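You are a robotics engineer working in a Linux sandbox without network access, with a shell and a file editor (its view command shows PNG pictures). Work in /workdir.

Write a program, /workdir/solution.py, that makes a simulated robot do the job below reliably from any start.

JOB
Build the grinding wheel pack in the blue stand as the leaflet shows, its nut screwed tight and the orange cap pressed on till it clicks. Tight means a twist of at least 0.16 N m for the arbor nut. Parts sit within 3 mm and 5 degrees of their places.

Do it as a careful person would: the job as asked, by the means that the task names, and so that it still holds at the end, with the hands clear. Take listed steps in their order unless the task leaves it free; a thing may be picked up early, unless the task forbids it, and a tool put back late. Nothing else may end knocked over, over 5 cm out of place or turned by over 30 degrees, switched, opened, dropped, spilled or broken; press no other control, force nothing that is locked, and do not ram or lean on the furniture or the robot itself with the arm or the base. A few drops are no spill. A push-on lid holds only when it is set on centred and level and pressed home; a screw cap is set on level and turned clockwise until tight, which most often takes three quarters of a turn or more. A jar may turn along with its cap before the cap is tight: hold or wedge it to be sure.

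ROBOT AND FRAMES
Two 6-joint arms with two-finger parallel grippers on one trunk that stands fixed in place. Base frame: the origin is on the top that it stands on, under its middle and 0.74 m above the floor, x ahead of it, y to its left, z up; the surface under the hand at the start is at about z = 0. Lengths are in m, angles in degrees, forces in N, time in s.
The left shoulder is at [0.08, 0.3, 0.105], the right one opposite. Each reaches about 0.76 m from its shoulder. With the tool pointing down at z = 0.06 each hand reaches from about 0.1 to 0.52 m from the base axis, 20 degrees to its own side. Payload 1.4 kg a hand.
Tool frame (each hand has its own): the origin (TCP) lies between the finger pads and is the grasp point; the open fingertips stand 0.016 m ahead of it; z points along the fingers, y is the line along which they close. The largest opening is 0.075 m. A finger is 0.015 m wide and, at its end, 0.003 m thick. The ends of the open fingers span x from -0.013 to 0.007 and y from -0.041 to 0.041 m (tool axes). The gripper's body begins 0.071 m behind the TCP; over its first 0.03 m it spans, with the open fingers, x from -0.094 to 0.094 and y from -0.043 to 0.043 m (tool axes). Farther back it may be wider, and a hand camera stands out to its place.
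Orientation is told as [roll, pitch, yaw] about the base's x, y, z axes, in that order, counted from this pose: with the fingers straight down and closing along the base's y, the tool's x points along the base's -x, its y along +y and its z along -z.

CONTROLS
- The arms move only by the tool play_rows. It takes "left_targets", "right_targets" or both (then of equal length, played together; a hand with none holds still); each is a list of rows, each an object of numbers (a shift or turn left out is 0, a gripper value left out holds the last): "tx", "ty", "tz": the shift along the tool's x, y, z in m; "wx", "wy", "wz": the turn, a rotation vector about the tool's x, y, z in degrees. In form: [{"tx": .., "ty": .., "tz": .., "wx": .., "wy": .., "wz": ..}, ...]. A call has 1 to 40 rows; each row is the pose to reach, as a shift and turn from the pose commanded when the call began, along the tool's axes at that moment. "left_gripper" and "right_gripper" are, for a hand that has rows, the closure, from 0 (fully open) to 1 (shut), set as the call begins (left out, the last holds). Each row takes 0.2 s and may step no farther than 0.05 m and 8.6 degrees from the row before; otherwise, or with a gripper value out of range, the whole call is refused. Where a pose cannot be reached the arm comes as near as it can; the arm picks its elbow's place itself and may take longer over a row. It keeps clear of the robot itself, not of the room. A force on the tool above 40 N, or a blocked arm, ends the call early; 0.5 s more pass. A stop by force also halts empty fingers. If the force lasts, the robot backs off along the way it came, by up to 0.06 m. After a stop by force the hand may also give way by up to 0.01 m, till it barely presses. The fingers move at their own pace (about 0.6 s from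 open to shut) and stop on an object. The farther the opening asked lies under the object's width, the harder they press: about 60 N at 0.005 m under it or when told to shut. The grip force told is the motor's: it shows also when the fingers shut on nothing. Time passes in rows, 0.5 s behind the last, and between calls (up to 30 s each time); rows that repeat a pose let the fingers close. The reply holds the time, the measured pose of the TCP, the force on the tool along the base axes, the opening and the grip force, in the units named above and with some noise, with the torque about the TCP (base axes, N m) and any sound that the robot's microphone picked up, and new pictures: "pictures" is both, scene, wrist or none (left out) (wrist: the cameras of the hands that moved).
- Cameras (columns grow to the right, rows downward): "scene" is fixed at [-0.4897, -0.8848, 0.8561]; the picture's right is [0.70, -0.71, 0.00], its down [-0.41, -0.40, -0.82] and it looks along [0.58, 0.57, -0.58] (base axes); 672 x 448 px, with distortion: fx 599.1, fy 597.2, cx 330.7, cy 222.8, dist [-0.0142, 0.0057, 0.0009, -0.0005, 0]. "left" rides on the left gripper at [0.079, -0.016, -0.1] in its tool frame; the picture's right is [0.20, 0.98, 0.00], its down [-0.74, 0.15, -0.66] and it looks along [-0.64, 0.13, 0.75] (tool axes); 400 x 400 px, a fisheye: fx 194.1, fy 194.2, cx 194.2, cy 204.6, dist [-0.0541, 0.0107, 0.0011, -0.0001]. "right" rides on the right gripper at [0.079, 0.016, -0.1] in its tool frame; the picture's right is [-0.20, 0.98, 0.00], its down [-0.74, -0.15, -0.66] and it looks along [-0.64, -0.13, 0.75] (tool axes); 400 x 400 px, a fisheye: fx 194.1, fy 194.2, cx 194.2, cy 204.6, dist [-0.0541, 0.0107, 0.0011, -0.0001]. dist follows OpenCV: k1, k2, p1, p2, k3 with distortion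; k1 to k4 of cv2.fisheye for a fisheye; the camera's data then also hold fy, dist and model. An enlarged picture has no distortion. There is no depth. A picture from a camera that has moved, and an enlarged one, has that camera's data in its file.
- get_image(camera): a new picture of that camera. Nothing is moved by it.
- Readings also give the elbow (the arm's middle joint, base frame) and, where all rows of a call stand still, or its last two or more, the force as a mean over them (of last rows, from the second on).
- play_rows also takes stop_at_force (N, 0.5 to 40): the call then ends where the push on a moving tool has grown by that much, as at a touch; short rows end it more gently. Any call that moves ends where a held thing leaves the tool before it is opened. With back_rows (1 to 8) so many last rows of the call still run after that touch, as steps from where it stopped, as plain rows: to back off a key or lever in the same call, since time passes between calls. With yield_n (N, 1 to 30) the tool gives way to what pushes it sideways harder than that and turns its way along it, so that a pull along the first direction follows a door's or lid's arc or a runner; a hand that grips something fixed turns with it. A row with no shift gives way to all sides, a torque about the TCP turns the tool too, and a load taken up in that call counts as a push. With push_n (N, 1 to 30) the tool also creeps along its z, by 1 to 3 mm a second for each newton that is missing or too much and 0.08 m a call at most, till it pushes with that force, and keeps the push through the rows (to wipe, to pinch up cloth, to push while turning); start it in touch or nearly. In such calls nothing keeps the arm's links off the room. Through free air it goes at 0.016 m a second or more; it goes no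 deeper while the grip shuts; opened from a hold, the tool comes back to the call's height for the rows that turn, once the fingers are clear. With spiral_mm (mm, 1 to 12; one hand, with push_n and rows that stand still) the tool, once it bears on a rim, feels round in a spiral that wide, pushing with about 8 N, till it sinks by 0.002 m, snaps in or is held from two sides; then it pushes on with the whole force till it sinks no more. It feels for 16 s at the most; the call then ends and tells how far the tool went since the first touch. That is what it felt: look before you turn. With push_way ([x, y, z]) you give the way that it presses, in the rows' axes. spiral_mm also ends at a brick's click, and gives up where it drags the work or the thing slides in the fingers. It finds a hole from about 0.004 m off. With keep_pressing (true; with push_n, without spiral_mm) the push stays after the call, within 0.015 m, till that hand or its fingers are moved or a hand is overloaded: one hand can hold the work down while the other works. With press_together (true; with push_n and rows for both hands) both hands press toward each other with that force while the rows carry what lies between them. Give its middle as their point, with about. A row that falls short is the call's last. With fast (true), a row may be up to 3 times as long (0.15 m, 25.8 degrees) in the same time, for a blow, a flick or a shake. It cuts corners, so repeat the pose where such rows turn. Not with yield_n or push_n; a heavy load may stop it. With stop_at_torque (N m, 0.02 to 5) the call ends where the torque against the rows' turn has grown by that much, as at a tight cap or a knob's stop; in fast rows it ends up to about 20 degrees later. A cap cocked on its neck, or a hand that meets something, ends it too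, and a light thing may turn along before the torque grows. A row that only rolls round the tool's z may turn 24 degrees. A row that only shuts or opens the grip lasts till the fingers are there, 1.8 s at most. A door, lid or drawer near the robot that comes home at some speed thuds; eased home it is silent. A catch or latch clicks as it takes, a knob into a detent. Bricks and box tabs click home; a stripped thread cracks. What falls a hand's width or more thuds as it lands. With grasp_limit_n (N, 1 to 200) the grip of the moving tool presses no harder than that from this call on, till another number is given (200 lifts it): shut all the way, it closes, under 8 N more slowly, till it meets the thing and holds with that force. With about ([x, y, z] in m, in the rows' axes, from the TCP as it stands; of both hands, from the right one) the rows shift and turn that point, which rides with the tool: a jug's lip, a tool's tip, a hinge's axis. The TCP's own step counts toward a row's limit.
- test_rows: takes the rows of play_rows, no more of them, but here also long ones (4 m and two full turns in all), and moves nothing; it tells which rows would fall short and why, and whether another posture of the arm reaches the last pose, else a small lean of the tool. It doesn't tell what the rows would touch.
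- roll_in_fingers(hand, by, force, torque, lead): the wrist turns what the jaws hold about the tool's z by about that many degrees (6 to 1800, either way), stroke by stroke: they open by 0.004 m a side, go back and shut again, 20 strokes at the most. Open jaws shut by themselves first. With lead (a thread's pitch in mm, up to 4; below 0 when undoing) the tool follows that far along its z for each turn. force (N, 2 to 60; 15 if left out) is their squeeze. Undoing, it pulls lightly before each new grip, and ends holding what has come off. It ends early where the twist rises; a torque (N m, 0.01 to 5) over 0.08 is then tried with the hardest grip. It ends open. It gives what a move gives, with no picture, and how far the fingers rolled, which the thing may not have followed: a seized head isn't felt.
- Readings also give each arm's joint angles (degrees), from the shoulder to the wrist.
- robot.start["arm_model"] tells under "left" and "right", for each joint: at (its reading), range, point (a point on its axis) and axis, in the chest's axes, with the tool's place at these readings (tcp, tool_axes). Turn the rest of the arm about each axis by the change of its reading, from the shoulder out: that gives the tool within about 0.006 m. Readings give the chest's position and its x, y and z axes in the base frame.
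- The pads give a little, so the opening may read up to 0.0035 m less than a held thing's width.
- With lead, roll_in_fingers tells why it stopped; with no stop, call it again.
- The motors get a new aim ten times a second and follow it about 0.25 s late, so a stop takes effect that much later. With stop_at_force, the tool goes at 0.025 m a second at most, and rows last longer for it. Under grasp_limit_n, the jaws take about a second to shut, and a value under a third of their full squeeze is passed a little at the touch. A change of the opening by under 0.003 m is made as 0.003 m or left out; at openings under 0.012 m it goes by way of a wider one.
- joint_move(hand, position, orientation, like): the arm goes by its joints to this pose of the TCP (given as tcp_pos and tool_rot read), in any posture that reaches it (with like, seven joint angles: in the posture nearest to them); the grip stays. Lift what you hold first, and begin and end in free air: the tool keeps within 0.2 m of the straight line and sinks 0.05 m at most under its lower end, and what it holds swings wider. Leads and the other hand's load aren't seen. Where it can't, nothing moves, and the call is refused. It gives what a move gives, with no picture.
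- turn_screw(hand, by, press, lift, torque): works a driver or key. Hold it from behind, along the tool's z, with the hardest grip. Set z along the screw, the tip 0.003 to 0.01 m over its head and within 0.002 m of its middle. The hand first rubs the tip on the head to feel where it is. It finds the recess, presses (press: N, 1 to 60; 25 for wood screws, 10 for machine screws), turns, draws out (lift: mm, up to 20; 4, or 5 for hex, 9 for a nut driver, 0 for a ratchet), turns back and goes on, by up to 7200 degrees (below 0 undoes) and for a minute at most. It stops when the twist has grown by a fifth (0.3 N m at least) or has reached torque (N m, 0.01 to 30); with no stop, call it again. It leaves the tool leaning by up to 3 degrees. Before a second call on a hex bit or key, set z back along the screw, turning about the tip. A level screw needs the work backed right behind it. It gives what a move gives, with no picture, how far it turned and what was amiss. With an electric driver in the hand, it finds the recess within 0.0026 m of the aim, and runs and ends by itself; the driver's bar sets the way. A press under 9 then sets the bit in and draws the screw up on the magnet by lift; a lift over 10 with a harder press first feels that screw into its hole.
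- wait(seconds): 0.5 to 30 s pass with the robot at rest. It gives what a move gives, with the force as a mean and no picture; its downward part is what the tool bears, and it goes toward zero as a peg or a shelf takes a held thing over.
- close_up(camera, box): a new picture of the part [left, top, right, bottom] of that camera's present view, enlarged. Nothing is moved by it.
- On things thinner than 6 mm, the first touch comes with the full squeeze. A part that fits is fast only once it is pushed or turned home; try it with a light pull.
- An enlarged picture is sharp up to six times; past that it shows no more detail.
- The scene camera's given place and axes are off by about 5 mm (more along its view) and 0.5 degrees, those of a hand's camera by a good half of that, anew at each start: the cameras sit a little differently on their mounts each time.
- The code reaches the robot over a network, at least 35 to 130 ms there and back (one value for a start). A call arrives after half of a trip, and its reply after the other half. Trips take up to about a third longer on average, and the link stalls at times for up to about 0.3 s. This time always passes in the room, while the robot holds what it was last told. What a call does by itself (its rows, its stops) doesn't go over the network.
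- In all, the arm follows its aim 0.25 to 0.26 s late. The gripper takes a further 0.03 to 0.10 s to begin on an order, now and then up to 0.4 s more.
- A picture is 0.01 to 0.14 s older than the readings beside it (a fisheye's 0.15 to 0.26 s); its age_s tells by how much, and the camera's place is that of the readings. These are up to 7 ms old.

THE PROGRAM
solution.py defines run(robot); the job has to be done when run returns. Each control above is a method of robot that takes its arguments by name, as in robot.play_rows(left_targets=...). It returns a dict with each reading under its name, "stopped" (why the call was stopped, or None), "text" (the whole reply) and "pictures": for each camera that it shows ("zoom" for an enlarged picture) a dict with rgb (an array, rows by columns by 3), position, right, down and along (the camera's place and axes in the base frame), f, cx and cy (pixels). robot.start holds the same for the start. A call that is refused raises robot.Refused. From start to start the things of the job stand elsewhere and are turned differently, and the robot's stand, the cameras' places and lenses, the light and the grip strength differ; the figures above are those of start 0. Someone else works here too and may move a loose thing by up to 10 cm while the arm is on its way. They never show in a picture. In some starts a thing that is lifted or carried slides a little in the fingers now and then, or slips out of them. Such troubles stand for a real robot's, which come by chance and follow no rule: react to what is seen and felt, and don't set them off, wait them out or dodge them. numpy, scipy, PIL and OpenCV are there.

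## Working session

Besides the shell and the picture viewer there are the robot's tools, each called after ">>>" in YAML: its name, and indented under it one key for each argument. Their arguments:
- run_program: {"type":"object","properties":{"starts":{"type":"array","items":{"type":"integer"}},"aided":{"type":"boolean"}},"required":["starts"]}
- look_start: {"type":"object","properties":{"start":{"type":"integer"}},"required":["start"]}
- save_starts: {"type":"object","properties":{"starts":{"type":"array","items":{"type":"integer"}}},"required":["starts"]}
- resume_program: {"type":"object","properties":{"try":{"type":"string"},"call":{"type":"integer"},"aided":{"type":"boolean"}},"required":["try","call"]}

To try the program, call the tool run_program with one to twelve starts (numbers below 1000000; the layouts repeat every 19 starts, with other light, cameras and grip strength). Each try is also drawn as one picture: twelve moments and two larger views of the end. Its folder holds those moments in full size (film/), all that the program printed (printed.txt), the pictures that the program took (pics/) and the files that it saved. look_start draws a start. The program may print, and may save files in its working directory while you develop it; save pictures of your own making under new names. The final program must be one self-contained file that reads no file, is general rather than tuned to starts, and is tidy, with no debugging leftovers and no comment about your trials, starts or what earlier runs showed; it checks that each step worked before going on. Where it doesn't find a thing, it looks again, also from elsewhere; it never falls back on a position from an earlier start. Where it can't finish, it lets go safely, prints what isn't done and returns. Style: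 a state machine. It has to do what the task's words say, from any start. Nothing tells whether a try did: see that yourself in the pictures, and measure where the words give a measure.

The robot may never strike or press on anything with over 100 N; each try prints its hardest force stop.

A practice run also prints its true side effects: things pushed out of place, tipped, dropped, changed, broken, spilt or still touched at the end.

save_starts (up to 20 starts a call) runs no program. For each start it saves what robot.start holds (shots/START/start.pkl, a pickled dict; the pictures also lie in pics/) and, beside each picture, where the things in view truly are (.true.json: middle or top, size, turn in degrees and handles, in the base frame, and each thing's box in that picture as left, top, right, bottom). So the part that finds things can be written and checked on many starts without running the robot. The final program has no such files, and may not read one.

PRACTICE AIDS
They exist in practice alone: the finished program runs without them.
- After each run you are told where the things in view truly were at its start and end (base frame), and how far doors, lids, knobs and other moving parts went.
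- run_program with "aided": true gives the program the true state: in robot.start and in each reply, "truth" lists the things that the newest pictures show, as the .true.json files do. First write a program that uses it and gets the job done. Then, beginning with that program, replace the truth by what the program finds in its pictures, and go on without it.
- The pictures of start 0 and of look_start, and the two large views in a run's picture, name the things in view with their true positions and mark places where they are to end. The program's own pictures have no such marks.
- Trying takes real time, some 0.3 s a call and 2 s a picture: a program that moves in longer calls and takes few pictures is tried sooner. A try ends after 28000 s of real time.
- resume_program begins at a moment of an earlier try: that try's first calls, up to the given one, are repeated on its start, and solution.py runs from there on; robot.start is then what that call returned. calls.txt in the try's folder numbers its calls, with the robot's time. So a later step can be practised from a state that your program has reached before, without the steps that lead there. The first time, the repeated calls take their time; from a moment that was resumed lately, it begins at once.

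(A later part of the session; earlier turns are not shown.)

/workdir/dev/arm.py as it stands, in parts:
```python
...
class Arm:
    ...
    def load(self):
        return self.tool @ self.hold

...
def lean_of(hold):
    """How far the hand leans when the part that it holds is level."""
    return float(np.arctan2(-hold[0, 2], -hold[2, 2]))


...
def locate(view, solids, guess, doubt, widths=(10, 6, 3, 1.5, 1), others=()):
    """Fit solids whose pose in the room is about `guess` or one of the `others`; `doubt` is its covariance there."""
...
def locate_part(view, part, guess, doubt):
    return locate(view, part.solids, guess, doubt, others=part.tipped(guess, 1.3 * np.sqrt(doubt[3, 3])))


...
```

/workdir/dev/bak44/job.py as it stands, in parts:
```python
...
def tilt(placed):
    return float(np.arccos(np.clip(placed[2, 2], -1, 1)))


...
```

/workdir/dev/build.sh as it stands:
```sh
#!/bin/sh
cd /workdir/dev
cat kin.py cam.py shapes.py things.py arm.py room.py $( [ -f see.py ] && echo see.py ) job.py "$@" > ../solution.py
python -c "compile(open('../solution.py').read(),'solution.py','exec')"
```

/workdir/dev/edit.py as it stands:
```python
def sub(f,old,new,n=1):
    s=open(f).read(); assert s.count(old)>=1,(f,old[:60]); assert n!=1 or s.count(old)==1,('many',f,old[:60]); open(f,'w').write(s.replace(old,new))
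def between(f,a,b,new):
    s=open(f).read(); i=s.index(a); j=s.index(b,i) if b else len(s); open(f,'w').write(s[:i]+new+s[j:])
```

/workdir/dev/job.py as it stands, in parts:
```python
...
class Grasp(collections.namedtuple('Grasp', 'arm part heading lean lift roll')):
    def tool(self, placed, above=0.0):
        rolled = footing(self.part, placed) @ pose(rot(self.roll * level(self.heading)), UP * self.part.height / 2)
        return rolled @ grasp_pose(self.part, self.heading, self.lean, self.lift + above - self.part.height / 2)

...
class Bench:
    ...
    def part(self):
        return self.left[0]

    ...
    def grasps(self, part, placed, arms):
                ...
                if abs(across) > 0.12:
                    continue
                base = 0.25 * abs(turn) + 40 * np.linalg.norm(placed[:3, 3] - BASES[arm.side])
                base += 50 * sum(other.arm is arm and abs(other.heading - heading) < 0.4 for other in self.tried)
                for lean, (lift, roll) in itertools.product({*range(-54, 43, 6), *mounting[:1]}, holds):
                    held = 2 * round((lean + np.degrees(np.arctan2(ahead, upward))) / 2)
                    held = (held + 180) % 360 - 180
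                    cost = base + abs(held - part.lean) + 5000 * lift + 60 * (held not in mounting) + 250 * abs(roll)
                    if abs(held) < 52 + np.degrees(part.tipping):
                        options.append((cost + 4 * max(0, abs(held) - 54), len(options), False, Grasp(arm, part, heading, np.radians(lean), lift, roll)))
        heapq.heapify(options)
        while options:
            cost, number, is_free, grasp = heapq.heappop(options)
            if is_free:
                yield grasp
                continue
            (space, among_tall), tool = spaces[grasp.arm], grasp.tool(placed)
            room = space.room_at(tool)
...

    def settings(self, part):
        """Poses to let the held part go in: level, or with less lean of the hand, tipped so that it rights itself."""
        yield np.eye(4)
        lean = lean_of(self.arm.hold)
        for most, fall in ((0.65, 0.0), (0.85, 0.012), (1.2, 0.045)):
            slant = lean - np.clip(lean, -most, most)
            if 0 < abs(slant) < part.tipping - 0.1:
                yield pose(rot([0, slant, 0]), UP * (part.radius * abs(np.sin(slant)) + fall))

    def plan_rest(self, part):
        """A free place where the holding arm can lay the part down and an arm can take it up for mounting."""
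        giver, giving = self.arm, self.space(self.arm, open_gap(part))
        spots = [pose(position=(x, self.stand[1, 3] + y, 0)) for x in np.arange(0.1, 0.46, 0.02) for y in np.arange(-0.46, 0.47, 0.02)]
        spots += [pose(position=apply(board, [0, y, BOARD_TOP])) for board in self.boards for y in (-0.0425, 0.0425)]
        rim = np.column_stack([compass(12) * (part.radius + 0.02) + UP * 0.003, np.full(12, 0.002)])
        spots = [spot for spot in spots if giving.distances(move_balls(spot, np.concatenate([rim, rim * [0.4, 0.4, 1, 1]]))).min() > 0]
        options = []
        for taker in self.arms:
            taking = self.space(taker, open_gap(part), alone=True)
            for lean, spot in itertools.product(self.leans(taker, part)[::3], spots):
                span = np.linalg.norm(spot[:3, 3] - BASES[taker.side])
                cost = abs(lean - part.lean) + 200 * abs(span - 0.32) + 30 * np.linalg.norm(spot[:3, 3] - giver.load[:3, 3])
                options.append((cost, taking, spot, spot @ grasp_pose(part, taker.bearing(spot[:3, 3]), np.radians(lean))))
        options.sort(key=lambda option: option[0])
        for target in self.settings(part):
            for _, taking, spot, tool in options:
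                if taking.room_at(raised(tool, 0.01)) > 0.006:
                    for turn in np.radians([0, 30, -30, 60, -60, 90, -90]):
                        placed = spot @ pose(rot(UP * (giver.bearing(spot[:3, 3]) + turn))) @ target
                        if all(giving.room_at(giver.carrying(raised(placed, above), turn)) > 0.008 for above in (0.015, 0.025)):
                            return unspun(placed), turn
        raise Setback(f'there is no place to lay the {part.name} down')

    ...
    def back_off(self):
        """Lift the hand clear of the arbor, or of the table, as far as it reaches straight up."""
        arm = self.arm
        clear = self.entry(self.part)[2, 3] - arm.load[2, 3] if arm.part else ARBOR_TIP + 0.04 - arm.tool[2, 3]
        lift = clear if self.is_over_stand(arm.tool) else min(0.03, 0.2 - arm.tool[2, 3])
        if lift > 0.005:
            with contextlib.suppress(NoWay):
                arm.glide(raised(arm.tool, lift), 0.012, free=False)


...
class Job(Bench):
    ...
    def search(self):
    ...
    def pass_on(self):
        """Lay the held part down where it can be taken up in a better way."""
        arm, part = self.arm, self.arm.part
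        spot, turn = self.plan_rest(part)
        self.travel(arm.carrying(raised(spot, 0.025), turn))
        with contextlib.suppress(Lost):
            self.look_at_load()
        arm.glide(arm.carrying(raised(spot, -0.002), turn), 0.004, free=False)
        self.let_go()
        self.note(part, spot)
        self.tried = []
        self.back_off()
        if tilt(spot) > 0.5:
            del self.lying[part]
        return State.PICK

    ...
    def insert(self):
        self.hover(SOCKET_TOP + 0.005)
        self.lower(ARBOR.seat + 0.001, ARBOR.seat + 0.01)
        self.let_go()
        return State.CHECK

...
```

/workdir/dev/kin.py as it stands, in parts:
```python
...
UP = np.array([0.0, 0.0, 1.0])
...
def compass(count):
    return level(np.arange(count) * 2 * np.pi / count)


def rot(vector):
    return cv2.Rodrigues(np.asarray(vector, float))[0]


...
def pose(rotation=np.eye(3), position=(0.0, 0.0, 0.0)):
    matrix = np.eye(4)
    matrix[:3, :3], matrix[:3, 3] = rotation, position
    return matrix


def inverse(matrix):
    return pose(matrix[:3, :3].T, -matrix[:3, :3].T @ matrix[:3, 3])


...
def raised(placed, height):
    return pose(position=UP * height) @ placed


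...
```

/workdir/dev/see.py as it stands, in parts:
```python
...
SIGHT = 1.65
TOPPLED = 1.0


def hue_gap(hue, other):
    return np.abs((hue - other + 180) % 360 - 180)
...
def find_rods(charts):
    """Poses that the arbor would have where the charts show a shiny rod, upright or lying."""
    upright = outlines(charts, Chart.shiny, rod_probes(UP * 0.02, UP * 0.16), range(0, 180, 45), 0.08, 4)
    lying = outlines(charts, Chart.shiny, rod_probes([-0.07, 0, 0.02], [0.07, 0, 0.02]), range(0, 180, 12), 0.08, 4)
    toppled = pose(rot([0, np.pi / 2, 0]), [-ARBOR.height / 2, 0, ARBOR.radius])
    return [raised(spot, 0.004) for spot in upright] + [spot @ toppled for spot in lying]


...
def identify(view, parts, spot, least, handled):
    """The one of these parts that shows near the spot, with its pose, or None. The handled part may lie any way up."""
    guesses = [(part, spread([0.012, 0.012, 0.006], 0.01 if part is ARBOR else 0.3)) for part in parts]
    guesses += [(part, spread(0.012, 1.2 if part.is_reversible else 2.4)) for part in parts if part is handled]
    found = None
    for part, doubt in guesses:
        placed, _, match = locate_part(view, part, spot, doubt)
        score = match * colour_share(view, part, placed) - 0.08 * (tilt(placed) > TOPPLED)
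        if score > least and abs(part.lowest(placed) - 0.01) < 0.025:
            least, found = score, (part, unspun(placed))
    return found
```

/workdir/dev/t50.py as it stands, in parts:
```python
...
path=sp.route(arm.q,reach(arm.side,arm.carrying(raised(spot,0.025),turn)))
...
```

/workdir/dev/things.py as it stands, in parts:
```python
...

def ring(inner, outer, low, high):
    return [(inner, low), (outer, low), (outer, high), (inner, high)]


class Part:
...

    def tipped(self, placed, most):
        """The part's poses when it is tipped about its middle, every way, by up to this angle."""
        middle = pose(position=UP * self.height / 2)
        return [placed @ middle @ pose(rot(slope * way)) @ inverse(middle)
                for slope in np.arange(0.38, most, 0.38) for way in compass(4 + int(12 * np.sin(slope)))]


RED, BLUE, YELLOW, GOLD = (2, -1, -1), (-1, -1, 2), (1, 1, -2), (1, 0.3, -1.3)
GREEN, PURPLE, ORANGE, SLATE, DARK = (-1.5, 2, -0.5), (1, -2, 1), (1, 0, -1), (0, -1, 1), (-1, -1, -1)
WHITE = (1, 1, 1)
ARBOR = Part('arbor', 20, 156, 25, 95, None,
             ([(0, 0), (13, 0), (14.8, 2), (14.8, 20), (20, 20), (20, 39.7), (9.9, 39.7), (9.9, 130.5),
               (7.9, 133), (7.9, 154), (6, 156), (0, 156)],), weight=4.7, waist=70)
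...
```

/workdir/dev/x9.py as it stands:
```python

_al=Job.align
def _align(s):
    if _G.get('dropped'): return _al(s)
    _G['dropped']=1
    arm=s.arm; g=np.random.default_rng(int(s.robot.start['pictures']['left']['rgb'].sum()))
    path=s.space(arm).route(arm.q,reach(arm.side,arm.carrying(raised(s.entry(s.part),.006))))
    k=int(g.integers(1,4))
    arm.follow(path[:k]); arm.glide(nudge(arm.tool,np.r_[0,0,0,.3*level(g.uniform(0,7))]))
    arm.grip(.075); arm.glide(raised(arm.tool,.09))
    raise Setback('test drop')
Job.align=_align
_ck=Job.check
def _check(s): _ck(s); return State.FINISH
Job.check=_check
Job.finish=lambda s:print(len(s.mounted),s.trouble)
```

```bash
cd /workdir; for s in 1 18 4 14 6 12; do echo "## $s";  sed -n '/== recover/,$p' runs/046_start$s/log.txt | grep "fit#.* arbor m 0.[5-9]\|grasp\|grip (0.0,)\|== pa\|== ins\|SETB" | uniq | head -$([ $s = 6 ] && echo 30 || echo 7) | sed 's/moved \[[^]]*\]//'| cut -c1-215; done
```

```text
## 1
[139 279s]   fit#137 arbor m 0.74 at [ 495.6 -210.9   18.7] tilt 95.7  | vs truth [-11.2  -8.9  -5. ] tilt 96
[139 279s]   grasp right turn -110 lean -42 lift 0.004 0.0
[143 290s]   fit#138 arbor m 0.58 at [ 493.4 -207.7   20.6] tilt 96.1  | vs truth [-13.3  -5.7  -3.7] tilt 96
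[143 290s]   grasp right turn -110 lean -42 lift 0.004 0.0
[147 295s]   fit#139 arbor m 0.60 at [ 494.6 -207.6   20.8] tilt 95.5  | vs truth [-11.7  -5.8  -2.7] tilt 96
[154 305s]     grip (0.0,) gap 19.3 60.8
[156 308s]   fit#140 arbor m 0.71 at [ 488.7 -204.6   54.3] tilt 96.3  | vs truth [-11.3  -4.4  -0.2] tilt 96
## 18
[135 256s]   fit#135 arbor m 0.58 at [346.7 -95.9   7. ] tilt 1.0  | vs truth [-7.6 -0.4 -1. ] tilt 0
[135 256s]   grasp right turn 10 lean 30 lift 0.0 0.0
[139 267s]   fit#137 arbor m 0.69 at [346.2 -95.8   7.5] tilt 0.2  | vs truth [-7.  -0.  -0.5] tilt 0
[139 267s]   grasp right turn 10 lean 30 lift 0.0 0.0
[143 272s]   fit#138 arbor m 0.63 at [346.2 -95.8   6.7] tilt 0.7  | vs truth [-6.2  1.  -1.3] tilt 0
[147 278s]     grip (0.0,) gap 19.1 54.8
[149 281s]   fit#139 arbor m 0.75 at [343.9 -95.2  50.8] tilt 1.6  | vs truth [-6.4  2.  -2.2] tilt 0
## 4
[146 287s]   fit#146 arbor m 0.66 at [ 443.1 -360.4   22.5] tilt 96.0  | vs truth [-16.8  -4.1  -1.7] tilt 96
[146 287s] !! SETBACK no hand can get at the arbor
[167 346s]   fit#188 arbor m 0.64 at [ 442.2 -360.1   24.8] tilt 97.2  | vs truth [-17.1  -3.9  -1. ] tilt 96
[167 346s] !! SETBACK no hand can get at the arbor
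[188 402s]   fit#230 arbor m 0.65 at [ 442.9 -360.2   22.8] tilt 96.3  | vs truth [-16.9  -4.   -1.8] tilt 96
[188 402s] !! SETBACK no hand can get at the arbor
[214 468s]   fit#278 arbor m 0.68 at [ 443.6 -360.9   23.8] tilt 96.4  | vs truth [-16.   -4.7  -0.8] tilt 96
## 14
[131 253s]   fit#138 arbor m 0.78 at [ 402.7 -242.5   20.1] tilt 95.3  | vs truth [-9.1 -3.3 -3.1] tilt 96
[131 253s] !! SETBACK no hand can get at the arbor
[158 320s]   fit#188 arbor m 0.78 at [ 404.5 -242.4   20.5] tilt 95.2  | vs truth [-7.4 -3.3 -2.6] tilt 96
[158 320s] !! SETBACK no hand can get at the arbor
[185 387s]   fit#238 arbor m 0.78 at [ 404.3 -243.2   20.7] tilt 95.3  | vs truth [-7.6 -4.  -2.4] tilt 96
[185 387s] !! SETBACK no hand can get at the arbor
[213 456s]   fit#290 arbor m 0.79 at [ 404.5 -243.2   20.8] tilt 95.2  | vs truth [-7.3 -4.  -2.3] tilt 96
## 6
[144 291s]   fit#139 arbor m 0.57 at [ 321.9 -400.    15.9] tilt 94.0  | vs truth [ 11.3   1.8 -13.5] tilt 96
[144 291s]   grasp right turn 110 lean -42 lift 0.006 0.0
[148 301s]   grasp right turn 110 lean -36 lift 0.0 0.0
[159 318s]     grip (0.0,) gap 19.2 58.2
[161 320s]   fit#142 arbor m 0.58 at [ 324.2 -402.6   75. ] tilt 95.6  | vs truth [0.5 1.9 1.3] tilt 96
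[161 320s] == pass_on arbor
[163 329s]   fit#143 arbor m 0.66 at [ 238.9 -559.8   26.3] tilt 1.7  | vs truth [2.8 2.6 1.2] tilt 1
[168 339s]   grasp right turn 0 lean 30 lift 0.0 0.0
[168 339s]   grasp right turn -10 lean 30 lift 0.0 0.0
[168 339s]   grasp right turn 10 lean 30 lift 0.0 0.0
[168 339s]   grasp right turn -20 lean 30 lift 0.0 0.0
[168 339s]   grasp right turn 20 lean 30 lift 0.0 0.0
[168 339s]   grasp right turn 0 lean 36 lift 0.0 0.0
[168 339s]   grasp right turn 0 lean 24 lift 0.0 0.0
[168 339s]   grasp right turn -30 lean 30 lift 0.0 0.0
[168 339s]   grasp right turn 30 lean 30 lift 0.0 0.0
[168 339s]   grasp right turn -10 lean 36 lift 0.0 0.0
[168 339s]   grasp right turn -10 lean 24 lift 0.0 0.0
[168 339s]   grasp right turn 10 lean 36 lift 0.0 0.0
[168 339s]   grasp right turn 10 lean 24 lift 0.0 0.0
[168 339s]   grasp right turn -40 lean 30 lift 0.0 0.0
[168 339s]   grasp right turn 0 lean 30 lift 0.002 0.0
[168 339s]   grasp right turn 40 lean 30 lift 0.0 0.0
[168 339s]   grasp right turn -20 lean 36 lift 0.0 0.0
[168 339s]   grasp right turn -20 lean 24 lift 0.0 0.0
[168 339s]   grasp right turn 20 lean 36 lift 0.0 0.0
[168 339s]   grasp right turn 20 lean 24 lift 0.0 0.0
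[168 339s]   grasp right turn 0 lean 42 lift 0.0 0.0
[168 339s]   grasp right turn 0 lean 18 lift 0.0 0.0
[168 339s]   grasp right turn -50 lean 30 lift 0.0 0.0
## 12
```

```bash
cd /workdir; sed -n '/^.163 .*fit/,/== search/p' runs/046_start6/log.txt | grep -v "grasp" | sed 's/moved \[[^]]*\]//'| cut -c1-200 | head -14;  sed -n '/^.19[0-9] .*== pick/,/^.217/p' runs/046_start6/log.txt | grep -v "colour\|note" | sed 's/moved \[[^]]*\]//; s/lead \[[^]]*\]//'| cut -c1-180 | head -50
```

```text
[163 329s]   fit#143 arbor m 0.66 at [ 238.9 -559.8   26.3] tilt 1.7  | vs truth [2.8 2.6 1.2] tilt 1
[163 329s]     colour arbor 0.95
[164 332s]     move r 8 miss [ 0.7 -1.9  3.3 -0.6 -0.2 -0.1] lead [-0.8  1.   1.4 -1.5 -1.3  0.9] F [1.2 0.9 0.5] T [0.08, 0.16, -0.06] z 76.7
[165 334s]     grip (0.0, 8) gap 19.5 8.7
[166 336s]     grip (0.023, 8) gap 21.4 0.0
[167 338s]     grip (0.05,) gap 50.2 0.0
[167 338s]   note arbor [ 240.  -558.9    0. ]
[168 339s]     move r 3 miss [-1.   1.7 -4.1  0.5  0.3 -0. ] lead [-0.6 -1.1 -1.3  1.3 -0.8  0.5] F [ 1.3  0.4 -4.1] T [-0.13, -0.01, 0.01] z 117.8
[168 339s] == pick arbor
[168 339s] !! SETBACK no hand can get at the arbor
[168 339s] == recover arbor
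[169 353s]     move r 3 miss [-1.4  1.4 -4.   0.4  0.2 -0.1] lead [-0.6 -0.9 -1.4  1.5 -0.8  0.4] F [ 0.5 -1.1 -4.1] T [-0.13, -0.03, -0.07] z 143.8
[169 353s] == map arbor
[170 356s]     move r 7 miss [ 2.3 -1.4 -0.9  0.2  0.1  0.2] lead [ 0.4  0.3 -0.6  1.6 -1.  -0.8] F [-2.3  1.  -3.7] T [-0.13, -0.02, -0.07] z 249.1
[190 410s] == pick arbor
[190 410s]   grasp right turn 0 lean 30 lift 0.0 0.0
[191 414s]     grip (0.05,) gap 49.9 0.1
[193 417s]     move r 7 miss [ 0.2  0.5  0.6 -0.1  0.2  0.1]  F [ 0.6 -4.   3.5] T [0.08, 0.13, -0.07] z 193.4
[194 417s]   fit#186 arbor m 0.43 at [ 250.2 -572.5   -6.9] tilt 13.3  | vs truth [ 0.7  3.2 -9. ] tilt 0
[194 417s]   grasp right turn 0 lean 30 lift 0.0 0.0
[196 419s]     move r 1 miss [-1.5  0.5 -1.4 -0.   0.1  0.1]  F [-2.7  2.4 -3.2] T [-0.09, -0.11, 0.09] z 183.8
[197 423s]     move r 11 miss [ 0.4  0.2 -0.2  0.1 -0.   0.2]  F [-1.9 -0.6  2.6] T [0.1, 0.06, 0.12] z 105.2
[198 423s]   fit#187 arbor m 0.50 at [ 248.1 -571.9   -4.6] tilt 11.0  | vs truth [ 2.1  2.5 -6. ] tilt 0
[199 424s]     move r 1 miss [-0.2  0.5  0.2 -0.1 -0.1 -0. ]  F [-3.3  2.8 -2.3] T [-0.1, -0.06, 0.08] z 105.2
[200 426s]     grip (0.0,) gap 19.2 57.7
[201 429s]     move r 6 miss [-0.4  0.2 -2.8  0.2  0.2  0.1]  F [ 1.4 -1.4 -8.9] T [-0.03, -0.1, -0.03] z 146.4
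[202 429s]   fit#188 arbor m 0.55 at [ 241.9 -565.3   37.5] tilt 14.4  | vs truth [ 0.   7.9 -6. ] tilt 1
[202 429s] == align arbor
[203 436s]     move r 25 miss [-0.9 -0.4 -1.6 -0.3  0.2 -0.1]  F [ -3.   -4.8 -10.2] T [0.03, -0.15, 0.05] z 173.2
[204 438s]     move r 1 miss [ 0.8  1.1 -0.4  0.   0.1  0. ]  F [ 2.3  4.5 -0.8] T [-0.1, 0.03, -0.09] z 168.3
[205 438s]   fit#189 arbor m 0.47 at [242.7 -98.6  56. ] tilt 1.2  | vs truth [-8.1 -1.5 -5. ] tilt 15
[206 438s]   fit#190 stand m 0.95 at [243.2 -98.4   0.7] tilt 0.1  
[206 438s] == insert arbor
[207 440s]     move r 1 miss [ 0.1  0.2  0.1 -0.2  0.2  0.1]  F [1.8 4.9 0.2] T [-0.1, 0.06, -0.09] z 163.1
[208 440s]   fit#191 stand m 0.94 at [243.5 -98.3   0.3] tilt 0.1  
[209 442s]     move r 6 miss [ 2.5  3.2  3.2  0.9 -0.9  0.2]  F [3.7 2.  2. ] T [-0.07, 0.15, 0.07] z 148.4
[210 444s]     move r 4 miss [ 5.2  4.9  3.2  1.3 -1.4  0. ]  F [ 0.1  1.6 -0.7] T [-0.05, 0.01, 0.06] z 141.8
[211 446s]     grip (0.0, 8) gap 19.8 7.7
[212 448s]     grip (0.023, 8) gap 23.7 0.1
[213 450s]     grip (0.05,) gap 49.6 0.2
[213 450s] == check arbor
[214 452s]     move r 7 miss [ 0.5 -0.2  0.1  0.1 -0.1 -0. ]  F [-2.3 -4.4 -4.7] T [0.12, -0.08, 0.03] z 221.1
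[215 452s]   fit#192 stand m 0.96 at [243.4 -99.2   0.1] tilt 0.1  
[216 452s]   fit#193 arbor m 0.19 at [241.9 -94.5  21.4] tilt 1.9  | vs truth [ 74.3 108.7  70.4] tilt 106
[217 452s]   fit#194 arbor m 0.30 at [ 240.8 -124.6   33.6] tilt 24.7  | vs truth [ 69.5 109.9  75.4] tilt 106
```

```bash
cd /workdir; sed -n '/== recover/,$p' runs/046_start12/log.txt | grep "fit#.* arbor m\|== map" | sed 's/moved \[[^]]*\]//' | awk '/== map/{print; next} {n=split($0,a,"vs truth"); gsub(/[\[\]]/," ",a[2]); split(a[2],b," "); if (b[1]^2+b[2]^2<3600) print}' | head -24 | cut -c1-150; sed -n '/^.217/,$p' runs/046_start6/log.txt | grep "fit#.* arbor m\|== map" | sed 's/moved \[[^]]*\]//' | awk '/== map/{print; next} {n=split($0,a,"vs truth"); gsub(/[\[\]]/," ",a[2]); split(a[2],b," "); if (b[1]^2+b[2]^2<3600) print}' | head -24 | cut -c1-150; grep "fit#18[2-5] " runs/046_start6/log.txt | sed 's/moved \[[^]]*\]//'
```

```text
[107 192s] == map arbor
[130 252s]   fit#132 arbor m 0.41 at [ 375.  -298.6    3.2] tilt 89.9  | vs truth [ 53.5  -3.2 -17.7] tilt 100
[130 252s]   fit#133 arbor m 0.41 at [ 376.9 -296.9    5.7] tilt 108.4  | vs truth [ 58.5  -7.2 -39.9] tilt 100
[131 252s]   fit#134 arbor m 0.44 at [ 275.  -291.7   -1.3] tilt 1.2  | vs truth [ 29.7 -10.1  55.7] tilt 100
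[131 252s]   fit#135 arbor m 0.43 at [ 274.9 -292.4   -2.9] tilt 1.5  | vs truth [ 30.2 -10.4  54.1] tilt 100
[138 264s]   fit#145 arbor m 0.36 at [ 347.  -302.5   65.9] tilt 130.0  | vs truth [ 42.8 -14.   -5.2] tilt 100
[184 382s] == map arbor
[206 438s]   fit#220 arbor m 0.39 at [ 372.6 -297.3    8.1] tilt 89.9  | vs truth [ 51.5  -0.1 -12.8] tilt 100
[206 438s]   fit#221 arbor m 0.47 at [ 375.3 -299.7  -15.2] tilt 96.5  | vs truth [ 53.9  -7.  -45.1] tilt 100
[257 561s] == map arbor
[279 615s]   fit#302 arbor m 0.43 at [ 377.3 -310.    18.8] tilt 90.2  | vs truth [ 56.  -13.9  -2.5] tilt 100
[279 615s]   fit#303 arbor m 0.42 at [ 377.8 -308.9   18.7] tilt 91.7  | vs truth [ 56.2 -14.4  -4.6] tilt 100
[287 628s]   fit#310 arbor m 0.31 at [ 345.  -298.     8.1] tilt 89.9  | vs truth [ 23.5  -2.4 -12.7] tilt 100
[287 628s]   fit#311 arbor m 0.36 at [ 347.9 -298.8   -9.3] tilt 118.8  | vs truth [ 34.8 -13.8 -67.9] tilt 100
[302 662s]   fit#326 arbor m 0.26 at [ 267.8 -243.6   31.1] tilt 0.5  | vs truth [23.2 35.8 88.1] tilt 100
[306 669s]   fit#330 arbor m 0.26 at [ 239.7 -220.8    7.5] tilt 0.2  | vs truth [-5.4 59.1 64.5] tilt 100
[332 732s] == map arbor
[374 826s]   fit#410 arbor m 0.31 at [ 280.9 -247.1   24.3] tilt 0.7  | vs truth [36.8 32.7 81.3] tilt 100
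[374 826s]   fit#411 arbor m 0.43 at [ 305.2 -195.2  110.3] tilt 122.0  | vs truth [ 2.4 52.6 48. ] tilt 100
[217 452s] == map arbor
[247 532s]   fit#247 arbor m 0.35 at [ 171.4 -227.4   15.3] tilt 90.0  | vs truth [  9.   52.3 -13.7] tilt 106
[250 532s]   fit#254 arbor m 0.35 at [171.4 -92.4  94.7] tilt 103.6  | vs truth [-17.2  36.   47.4] tilt 106
[269 585s]   fit#271 arbor m 0.27 at [ 168.3 -227.1   20.5] tilt 90.5  | vs truth [ 5.7 52.5 -9.2] tilt 106
[269 585s]   fit#272 arbor m 0.48 at [170.  -97.2  80.2] tilt 119.0  | vs truth [10.5 37.3 13.4] tilt 106
[272 585s]   fit#277 arbor m 0.29 at [ 192.2 -164.6   -0.1] tilt 0.2  | vs truth [22.  37.6 48.9] tilt 106
[311 670s] == map arbor
[341 743s]   fit#363 arbor m 0.35 at [ 179.2 -148.8    6.9] tilt 0.6  | vs truth [ 9.2 54.  55.9] tilt 106
[367 800s]   fit#395 arbor m 0.37 at [ 194.1 -163.6    7.1] tilt 0.5  | vs truth [23.4 38.4 56.1] tilt 106
[367 800s]   fit#396 arbor m 0.42 at [ 182.1 -149.2   22.1] tilt 44.4  | vs truth [49.7 13.2 48.8] tilt 106
[400 870s] == map arbor
[436 956s]   fit#481 arbor m 0.33 at [ 167.6 -234.1   20.3] tilt 90.0  | vs truth [ 5.3 45.5 -8.7] tilt 106
[438 956s]   fit#485 arbor m 0.24 at [ 189.3 -149.4    1.1] tilt 0.0  | vs truth [19.3 52.6 50.1] tilt 106
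[461 1010s]   fit#511 arbor m 0.26 at [ 194.1 -165.    -0.2] tilt 0.2  | vs truth [23.8 37.  48.8] tilt 106
[461 1010s]   fit#512 arbor m 0.47 at [ 178.9 -108.4   75.7] tilt 111.8  | vs truth [-5.4 22.6 17.7] tilt 106
[497 1082s] == map arbor
[529 1157s]   fit#596 arbor m 0.37 at [ 100.2 -170.9  143.3] tilt 135.1  | vs truth [-16.1  42.8  59. ] tilt 106
[558 1223s]   fit#629 arbor m 0.29 at [ 157.7 -222.3   32.6] tilt 89.6  | vs truth [-3.1 57.1  4.1] tilt 106
[558 1223s]   fit#630 arbor m 0.42 at [163.7 -86.9  86.8] tilt 116.4  | vs truth [10.  47.2 23.1] tilt 106
[561 1223s]   fit#635 arbor m 0.22 at [ 201.5 -164.3   18.9] tilt 0.4  | vs truth [31.8 38.2 67.9] tilt 106
[561 1223s]   fit#636 arbor m 0.43 at [ 181.  -109.4   74.1] tilt 111.6  | vs truth [-3.8 21.6 16.3] tilt 106
[187 382s]   fit#182 other m 0.19 at [ 483.6 -172.1   -0.7] tilt 0.1  
[187 382s]   fit#183 other m 0.42 at [ 490.6 -168.2    0.3] tilt 0.0  
[190 410s]   fit#184 arbor m 0.51 at [ 240.3 -559.8    7.5] tilt 0.8  | vs truth [3.1 2.8 7.5] tilt 0
[190 410s]   fit#185 arbor m 0.54 at [ 254.  -575.1  -10.4] tilt 16.5  | vs truth [  1.6   3.7 -13.6] tilt 0
```

```bash
cd /workdir/dev; cat > /tmp/e.py <<'EOF'
import sys; sys.path.insert(0,'/workdir/dev')
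from edit import *
sub('see.py',"(tilt(placed) > TOPPLED)","(tilt(placed) > 0.4 * part.tipping)")
sub('see.py',"TOPPLED = 1.0\n","")
sub('things.py',"def ring(","TOPPLED = 1.0\n\n\ndef ring(")
sub('see.py',"""    toppled = pose(rot([0, np.pi / 2, 0]), [-ARBOR.height / 2, 0, ARBOR.radius])
    return [raised(spot, 0.004) for spot in upright] + [spot @ toppled for spot in lying]""",
"""    along = [pose(rot([0, np.pi / 2, 0]), [shift - ARBOR.height / 2, 0, ARBOR.radius]) for shift in (0, -0.045, 0.045)]
    return [raised(spot, 0.004) for spot in upright] + [spot @ toppled for spot in lying for toppled in along]""")
sub('arm.py',"""    return locate(view, part.solids, guess, doubt, others=part.tipped(guess, 1.3 * np.sqrt(doubt[3, 3])))""",
"""    others = part.tipped(guess, 1.3 * np.sqrt(doubt[3, 3]))
    if 0.1 < tilt(guess) < TOPPLED:
        others.append(part.turned(guess, guess[:3, :3].T))
    return locate(view, part.solids, guess, doubt, others=others)""")
between('things.py',"    def tipped(","\n\nRED, BLUE",'''    def turned(self, placed, rotation):
        middle = pose(position=UP * self.height / 2)
        return placed @ middle @ pose(rotation) @ inverse(middle)

    def tipped(self, placed, most):
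        """The part's poses when it is tipped every way, by up to this angle."""
        return [self.turned(placed, rot(slope * way))
                for slope in np.arange(0.38, most, 0.38) for way in compass(4 + int(12 * np.sin(slope)))]
''')
sub('job.py',"""                    if abs(held) < 52 + np.degrees(part.tipping):
                        options.append((cost + 4 * max(0, abs(held) - 54), len""","""                    cost += min(100, 4 * max(0, abs(held) - 54))
                    options.append((cost, len""")
sub('job.py',"cost += min(100, 4 * max(0, abs(held) - 54))","cost += 4 * max(0, abs(held) - 54)")
between('job.py',"    def settings(","    def plan_rest(",'''    def settings(self, part):
        """Poses to let the held part go in: level, else tipped so little that it rights itself, else on its side."""
        yield np.eye(4)
        lean = lean_of(self.arm.hold)
        for most, fall in ((0.65, 0.0), (0.85, 0.012), (1.2, 0.045)):
            slant = lean - np.clip(lean, -most, most)
            if 0 < abs(slant) < part.tipping - 0.1:
                yield pose(rot([0, slant, 0]), UP * (part.radius * abs(np.sin(slant)) + fall))
        yield pose(rot([0, np.copysign(np.pi / 2, lean), 0]), UP * part.radius)

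''')
sub('job.py',"if tilt(spot) > 0.5:","if 0.5 < tilt(spot) < part.tipping:")
sub('job.py',"min(0.03, 0.2 - arm.tool[2, 3])","min(0.02 + self.part.height, 0.2 - arm.tool[2, 3])")
EOF
python /tmp/e.py; ./build.sh debug.py x9.py; cat t50.py
```

```text
import subprocess,os,pickle
subprocess.run(['./build.sh','debug.py']); os.chdir('/tmp')
exec(open('/workdir/solution.py').read())
S=pickle.load(open('/workdir/runs/040_start44/states.pkl','rb'))
print(S[208][0])
job=_undump(S[208][1],None); arm=job.arm
print('stand',job.stand[:3,3]*1000,'boards',[b[:3,3]*1000 for b in job.boards],'other tool',arm.other.tool[:3,3]*1000, np.degrees(arm.other.q))
spot,turn=job.plan_rest(arm.part); print(spot[:3,3]*1000,turn)
sp=job.space(arm)
path=sp.route(arm.q,reach(arm.side,arm.carrying(raised(spot,0.025),turn)))
print(np.degrees(arm.q))
for q in path:
    t=fk(arm.side,q); print(np.degrees(q),t[:3,3]*1000,'%.1f'%(sp.clearance(q)*1000))
```

>>> run_program:
  starts: [4,6,12,14]
  aided: true

```text
start 4: the program ran to its end; ended at 360 s after 188 calls; force stops 0; side effects: none; picture: runs/047_start4/film.png
truly, at the start (base frame, m): arbor stand middle [0.29, -0.151, 0.023], turned -88.0 degrees; grinding arbor middle [0.366, -0.486, 0.087], turned -93.0 degrees; red spacer middle [0.194, -0.506, 0.005], turned -120.0 degrees; gold flat wheel middle [0.085, -0.1, 0.005], turned 69.0 degrees; blue spacer middle [0.408, -0.268, 0.014], turned -7.0 degrees; green bevel wheel middle [0.363, 0.155, 0.014], turned -90.0 degrees; red spacer middle [0.347, -0.318, 0.013], turned 43.0 degrees; purple cup wheel middle [0.158, 0.081, 0.009], turned -132.0 degrees; yellow spacer middle [0.299, -0.457, 0.019], turned 162.0 degrees; brass washer middle [0.567, 0.101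, 0.004], turned -74.0 degrees; arbor nut middle [0.362, 0.013, 0.014], turned -89.0 degrees; thread cap middle [0.2, -0.334, 0.008], turned -139.0 degrees; duster middle [0.286, 0.342, 0.023], its own corners [[0.331, 0.38, 0.001], [0.387, 0.284, 0.002], [0.283, 0.356, 0.058], [0.262, 0.445, 0.001]], 23% lying open; spacer board middle [0.328, -0.398, 0.015], turned -93.0 degrees; leaflet middle [0.554, -0.178, 0.133], turned -90.0 degrees; wheel board middle [0.32, 0.07, 0.007], turned -90.0 degrees
truly, at the end (base frame, m): arbor stand middle [0.29, -0.151, 0.023], turned -88.0 degrees; grinding arbor middle [0.29, -0.152, 0.103], turned -107.0 degrees; gold flat wheel middle [0.085, -0.1, 0.005], turned 69.0 degrees; blue spacer middle [0.404, -0.263, 0.013], turned -8.0 degrees; green bevel wheel middle [0.363, 0.155, 0.014], turned -90.0 degrees; red spacer middle [0.347, -0.318, 0.013], turned 43.0 degrees; purple cup wheel middle [0.158, 0.081, 0.009], turned -132.0 degrees; brass washer middle [0.567, 0.101, 0.004], turned -74.0 degrees; arbor nut middle [0.362, 0.013, 0.014], turned -89.0 degrees; thread cap middle [0.2, -0.334, 0.008], turned -139.0 degrees; duster middle [0.286, 0.342, 0.023], its own corners [[0.331, 0.38, 0.001], [0.387, 0.284, 0.002], [0.283, 0.356, 0.058], [0.262, 0.445, 0.001]], 23% lying open; leaflet middle [0.567, -0.175, 0.133], turned -87.0 degrees; wheel board middle [0.32, 0.07, 0.007], turned -90.0 degrees; spacer board middle [0.328, -0.398, 0.015], turned -93.0 degrees
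1 test drop
calls 188 cpu 79

start 6: the program ran to its end; ended at 585 s after 285 calls; force stops 0; side effects: none; picture: runs/047_start6/film.png
truly, at the start (base frame, m): arbor stand middle [0.248, -0.101, 0.023], turned -90.0 degrees; grinding arbor middle [0.298, -0.463, 0.087], turned -89.0 degrees; red spacer middle [0.297, -0.521, 0.009], turned 14.0 degrees; gold flat wheel middle [0.332, 0.037, 0.013], turned -23.0 degrees; blue spacer middle [0.153, -0.285, 0.012], turned -67.0 degrees; green bevel wheel middle [0.309, 0.213, 0.014], turned -92.0 degrees; red spacer middle [0.355, -0.38, 0.009], turned -105.0 degrees; purple cup wheel middle [0.477, 0.153, 0.009], turned 69.0 degrees; yellow spacer middle [0.413, -0.451, 0.011], turned -77.0 degrees; brass washer middle [0.062, 0.143, 0.004], turned -52.0 degrees; arbor nut middle [0.185, 0.221, 0.014], turned -113.0 degrees; thread cap middle [0.261, -0.218, 0.008], turned 5.0 degrees; spacer board middle [0.255, -0.378, 0.015], turned -89.0 degrees; leaflet middle [0.519, -0.116, 0.133], turned -92.0 degrees; duster middle [0.236, 0.392, 0.023], its own corners [[0.281, 0.43, 0.001], [0.337, 0.334, 0.002], [0.233, 0.406, 0.058], [0.212, 0.495, 0.001]], 23% lying open; wheel board middle [0.264, 0.129, 0.007], turned -92.0 degrees
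truly, at the end (base frame, m): arbor stand middle [0.248, -0.101, 0.023], turned -90.0 degrees; grinding arbor middle [0.247, -0.101, 0.103], turned -161.0 degrees; red spacer middle [0.297, -0.521, 0.009], turned 14.0 degrees; gold flat wheel middle [0.332, 0.037, 0.013], turned -23.0 degrees; blue spacer middle [0.153, -0.285, 0.012], turned -67.0 degrees; green bevel wheel middle [0.309, 0.213, 0.014], turned -92.0 degrees; purple cup wheel middle [0.477, 0.153, 0.009], turned 69.0 degrees; brass washer middle [0.062, 0.143, 0.004], turned -52.0 degrees; arbor nut middle [0.185, 0.221, 0.014], turned -113.0 degrees; thread cap middle [0.265, -0.221, 0.008], turned 2.0 degrees; duster middle [0.236, 0.392, 0.023], its own corners [[0.281, 0.43, 0.001], [0.337, 0.334, 0.002], [0.233, 0.406, 0.058], [0.212, 0.495, 0.001]], 23% lying open; leaflet middle [0.519, -0.116, 0.133], turned -92.0 degrees; wheel board middle [0.264, 0.129, 0.007], turned -92.0 degrees; spacer board middle [0.255, -0.378, 0.015], turned -89.0 degrees
setback 237 pick arbor : something holds the hand back
1 something holds the hand back
calls 285 cpu 146

start 12: the program ran to its end; ended at 573 s after 285 calls; force stops 0; side effects: none; picture: runs/047_start12/film.png
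truly, at the start (base frame, m): arbor stand middle [0.295, 0.012, 0.023], turned -88.0 degrees; grinding arbor middle [0.363, -0.295, 0.087], turned -90.0 degrees; red spacer middle [0.479, -0.233, 0.005], turned -108.0 degrees; gold flat wheel middle [0.114, 0.152, 0.005], turned 170.0 degrees; blue spacer middle [0.244, -0.353, 0.012], turned 24.0 degrees; green bevel wheel middle [0.368, 0.338, 0.014], turned -90.0 degrees; red spacer middle [0.411, -0.405, 0.005], turned 126.0 degrees; purple cup wheel middle [0.38, 0.183, 0.017], turned 2.0 degrees; yellow spacer middle [0.223, -0.168, 0.016], turned 96.0 degrees; brass washer middle [0.495, 0.406, 0.004], turned 43.0 degrees; arbor nut middle [0.292, 0.193, 0.014], turned -32.0 degrees; thread cap middle [0.422, -0.145, 0.008], turned -118.0 degrees; wheel board middle [0.326, 0.253, 0.007], turned -90.0 degrees; spacer board middle [0.32, -0.21, 0.015], turned -90.0 degrees; duster middle [0.286, 0.542, 0.023], its own corners [[0.331, 0.58, 0.001], [0.387, 0.484, 0.002], [0.283, 0.556, 0.058], [0.262, 0.645, 0.001]], 23% lying open; leaflet middle [0.583, 0.022, 0.133], turned -95.0 degrees
truly, at the end (base frame, m): arbor stand middle [0.295, 0.012, 0.023], turned -88.0 degrees; grinding arbor middle [0.295, 0.012, 0.103], turned 64.0 degrees; red spacer middle [0.479, -0.233, 0.005], turned -108.0 degrees; gold flat wheel middle [0.114, 0.152, 0.005], turned 170.0 degrees; blue spacer middle [0.243, -0.353, 0.012], turned 26.0 degrees; green bevel wheel middle [0.368, 0.338, 0.014], turned -90.0 degrees; red spacer middle [0.411, -0.405, 0.005], turned 126.0 degrees; purple cup wheel middle [0.38, 0.183, 0.017], turned 2.0 degrees; brass washer middle [0.495, 0.406, 0.004], turned 43.0 degrees; arbor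 nut middle [0.292, 0.193, 0.014], turned -32.0 degrees; thread cap middle [0.422, -0.145, 0.008], turned -118.0 degrees; duster middle [0.286, 0.542, 0.023], its own corners [[0.331, 0.58, 0.001], [0.387, 0.484, 0.002], [0.283, 0.556, 0.058], [0.262, 0.645, 0.001]], 23% lying open; leaflet middle [0.583, 0.022, 0.133], turned -95.0 degrees; spacer board middle [0.318, -0.21, 0.015], turned -91.0 degrees; wheel board middle [0.326, 0.253, 0.007], turned -90.0 degrees
setback 232 pass_on arbor : a pose was out of reach
1 a pose was out of reach
calls 285 cpu 163

start 14: the program ran to its end; ended at 1121 s after 530 calls; force stops 0; side effects: none; picture: runs/047_start14/film.png
truly, at the start (base frame, m): arbor stand middle [0.221, -0.13, 0.023], turned -97.0 degrees; grinding arbor middle [0.313, -0.445, 0.087], turned -90.0 degrees; red spacer middle [0.296, -0.585, 0.005], turned 154.0 degrees; gold flat wheel middle [0.185, 0.056, 0.013], turned -168.0 degrees; blue spacer middle [0.058, -0.464, 0.008], turned -158.0 degrees; green bevel wheel middle [0.306, 0.198, 0.014], turned -89.0 degrees; red spacer middle [0.346, -0.237, 0.013], turned -58.0 degrees; purple cup wheel middle [0.12, 0.162, 0.009], turned 142.0 degrees; yellow spacer middle [0.341, -0.089, 0.011], turned -76.0 degrees; brass washer middle [0.33, 0.071, 0.012], turned 165.0 degrees; arbor nut middle [0.221, 0.231, 0.014], turned 140.0 degrees; thread cap middle [0.198, -0.443, 0.016], turned -159.0 degrees; spacer board middle [0.27, -0.36, 0.015], turned -90.0 degrees; duster middle [0.236, 0.392, 0.023], its own corners [[0.281, 0.43, 0.001], [0.337, 0.334, 0.002], [0.233, 0.406, 0.058], [0.212, 0.495, 0.001]], 23% lying open; leaflet middle [0.507, -0.101, 0.133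], turned -86.0 degrees; wheel board middle [0.264, 0.112, 0.007], turned -89.0 degrees
truly, at the end (base frame, m): arbor stand middle [0.221, -0.13, 0.023], turned -97.0 degrees; grinding arbor middle [0.395, -0.375, 0.021], turned -74.0 degrees; red spacer middle [0.296, -0.585, 0.005], turned 154.0 degrees; gold flat wheel middle [0.185, 0.056, 0.013], turned -168.0 degrees; blue spacer middle [0.058, -0.464, 0.008], turned -158.0 degrees; red spacer middle [0.346, -0.237, 0.013], turned -58.0 degrees; purple cup wheel middle [0.12, 0.162, 0.009], turned 142.0 degrees; yellow spacer middle [0.341, -0.089, 0.011], turned -76.0 degrees; brass washer middle [0.33, 0.071, 0.012], turned 165.0 degrees; arbor nut middle [0.221, 0.231, 0.014], turned 140.0 degrees; thread cap middle [0.198, -0.443, 0.016], turned -159.0 degrees; duster middle [0.236, 0.392, 0.023], its own corners [[0.281, 0.43, 0.001], [0.337, 0.334, 0.002], [0.233, 0.406, 0.058], [0.212, 0.495, 0.001]], 23% lying open; spacer board middle [0.27, -0.36, 0.015], turned -90.0 degrees; wheel board middle [0.264, 0.112, 0.007], turned -89.0 degrees
setback 340 pick arbor : the arbor is not where it was expected
setback 366 pick arbor : the arbor is not where it was expected
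0 the arbor was not found
calls 530 cpu 386
```

```bash
cd /workdir; for s in 6 12 14; do echo "## $s";  sed -n '/== recover/,$p' runs/047_start$s/log.txt | grep "fit#.* arbor m 0.[6-9]\|grasp\|== pa\|== ins\|SETB\|== map" | uniq -f2 | sed 's/moved \[[^]]*\]//; s/  */ /g'| cut -c1-120 | head -36; done
```

```text
## 6
[124 239s] == map arbor
[204 419s] fit#196 arbor m 0.67 at [309.1 207.8 -12.9] tilt 21.7 | vs truth [-13.7 535.8 34.5] tilt 95
[206 424s] == map arbor
[229 480s] grasp right turn 110 lean -42 lift 0.0 0.0
[237 498s] !! SETBACK something holds the hand back
[237 498s] grasp right turn -60 lean 42 lift 0.0 0.0
[240 507s] grasp right turn 110 lean -42 lift 0.0 0.0
[253 532s] == pass_on arbor
[255 540s] fit#245 arbor m 0.60 at [ 369.4 -192.6 26.8] tilt 2.9 | vs truth [-1.3 3.9 0.7] tilt 5
[260 551s] grasp right turn 0 lean 30 lift 0.0 0.0
[263 554s] fit#246 arbor m 0.79 at [ 364.7 -196.2 -0.6] tilt 0.1 | vs truth [-3.3 3.9 -0.6] tilt 0
[263 554s] grasp right turn 0 lean 30 lift 0.0 0.0
[267 559s] fit#247 arbor m 0.68 at [ 365.3 -196.4 -0.9] tilt 0.6 | vs truth [-1.9 3.6 -0.9] tilt 0
[271 566s] fit#248 arbor m 0.75 at [ 363.7 -197.4 40.6] tilt 1.7 | vs truth [-1. 3.2 -0.5] tilt 1
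[274 570s] fit#249 arbor m 0.71 at [243.5 -97.9 56.6] tilt 0.1 | vs truth [-2.4 3.9 0.6] tilt 1
[275 570s] == insert arbor
[285 585s] fit#253 arbor m 0.69 at [244.2 -99.6 25.7] tilt 0.1 | vs truth [-2.8 1.4 0.7] tilt 0
## 12
[102 189s] == map arbor
[214 448s] grasp right turn -20 lean 42 lift 0.0 0.0
[219 456s] grasp right turn -20 lean 36 lift 0.0 0.0
[219 456s] grasp right turn -20 lean 42 lift 0.002 0.0
[219 456s] grasp right turn -20 lean 36 lift 0.002 0.0
[219 456s] grasp right turn -20 lean 42 lift 0.004 0.0
[219 456s] grasp right turn -20 lean 30 lift 0.0 0.0
[228 469s] == pass_on arbor
[232 478s] !! SETBACK a pose was out of reach
[232 478s] == pass_on arbor
[234 488s] fit#252 arbor m 0.64 at [ 355.1 -456.9 48.2] tilt 103.3 | vs truth [ 10.5 -8.4 -16.8] tilt 99
[239 499s] grasp right turn 0 lean 42 lift 0.0 0.0
[253 516s] == pass_on arbor
[259 532s] grasp right turn 0 lean 30 lift 0.0 0.0
[270 551s] fit#259 arbor m 0.73 at [ 337.2 -442. 44.5] tilt 2.0 | vs truth [-6. 2.9 -1.6] tilt 0
[274 558s] == insert arbor
[285 573s] fit#264 arbor m 0.60 at [290.4 11.9 26.3] tilt 0.2 | vs truth [-4.6 -0.4 1.3] tilt 0
## 14
[104 191s] == map arbor
[336 696s] fit#362 arbor m 0.63 at [304.8 187.1 -6.4] tilt 22.0 | vs truth [-112.5 581. 44.9] tilt 100
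[336 696s] grasp left turn -30 lean 30 lift 0.0 0.0
[340 703s] !! SETBACK the arbor is not where it was expected
[340 703s] == map arbor
[362 756s] fit#407 arbor m 0.63 at [305.6 185.4 -10.2] tilt 20.9 | vs truth [-109.7 579.5 41.6] tilt 100
[362 756s] grasp left turn 20 lean 30 lift 0.0 0.0
[366 763s] !! SETBACK the arbor is not where it was expected
[366 763s] == map arbor
```

```bash
cd /workdir; cat > /tmp/q.py <<'EOF'
import re,glob,sys,numpy as np
for d in sorted(glob.glob(sys.argv[1])):
    L=open(d+'/log.txt').read().split('\n'); st=''; T=[];F=[]; rec=False
    for i,l in enumerate(L):
        if '== ' in l: st=l.split('== ')[1].split()[0]; rec|=st=='recover'
        m=re.search(r'fit#(\d+) arbor m (\S+) at \[(.*?)\] tilt (\S+).*vs truth \[(.*?)\] tilt (\d+)',l)
        if m and st=='search' and rec:
            c=float(L[i+1].split()[-1]); e=np.array(m[5].split(),float); s=float(m[2])*c
            ok=np.linalg.norm(e)<25 and abs(float(m[4])-int(m[6]))<10
            (T if ok else F).append((round(s,2),int(m[1]),int(np.linalg.norm(e))))
    print(d[5:],'T',sorted(T)[::-1][:6],'F',sorted(F)[::-1][:5])
EOF
python /tmp/q.py 'runs/047*'; python /tmp/q.py 'runs/045*'
```

```text
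047_start12 T [(0.46, 134, 17)] F [(0.55, 246, 9), (0.49, 247, 45), (0.49, 143, 101), (0.48, 171, 58), (0.42, 149, 445)]
047_start14 T [] F [(0.58, 324, 77), (0.57, 407, 591), (0.57, 362, 593), (0.46, 328, 87), (0.46, 136, 79)]
047_start4 T [(0.68, 144, 17)] F [(0.28, 143, 25)]
047_start6 T [(0.58, 240, 13), (0.48, 239, 14), (0.36, 169, 10), (0.35, 153, 10)] F [(0.59, 196, 537), (0.46, 170, 47), (0.46, 140, 56), (0.45, 176, 58), (0.44, 152, 155)]
045_start1 T [(0.67, 132, 12), (0.49, 131, 19)] F [(0.39, 128, 235), (0.28, 130, 225), (0.25, 127, 243), (0.21, 129, 229)]
045_start12 T [(0.73, 404, 9), (0.71, 354, 10), (0.71, 219, 9), (0.7, 262, 8), (0.7, 129, 8), (0.69, 309, 10)] F [(0.34, 492, 246), (0.33, 402, 124), (0.33, 305, 225), (0.33, 304, 223), (0.32, 174, 81)]
045_start14 T [(0.63, 130, 11), (0.59, 129, 10)] F []
045_start18 T [(0.7, 138, 9), (0.7, 137, 9)] F [(0.47, 132, 146), (0.4, 130, 272), (0.3, 136, 48), (0.28, 134, 157), (0.23, 131, 169)]
045_start4 T [(0.65, 145, 17), (0.59, 146, 15)] F [(0.43, 144, 75), (0.28, 140, 243), (0.24, 139, 250), (0.13, 143, 82), (0.11, 141, 83)]
045_start6 T [(0.69, 143, 3), (0.59, 144, 5)] F [(0.28, 137, 337), (0.27, 138, 332), (0.24, 140, 296), (0.23, 141, 211), (0.21, 142, 181)]
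```

```bash
cd /workdir; python - <<'EOF'
import pickle,cv2,numpy as np
ims=[]
for r,ks in (('047_start14',[324,328,136,407]),('047_start12',[134,246,143,171]),('047_start6',[169,153,170,140])):
    I,F=pickle.load(open(f'runs/{r}/fits.pkl','rb')); ims+=[cv2.imdecode(I[k],1) for k in ks]
cv2.imwrite('/tmp/a.png',np.vstack([np.hstack(ims[i:i+4]) for i in range(0,len(ims),4)]))
EOF
```

```text
(no output)
```

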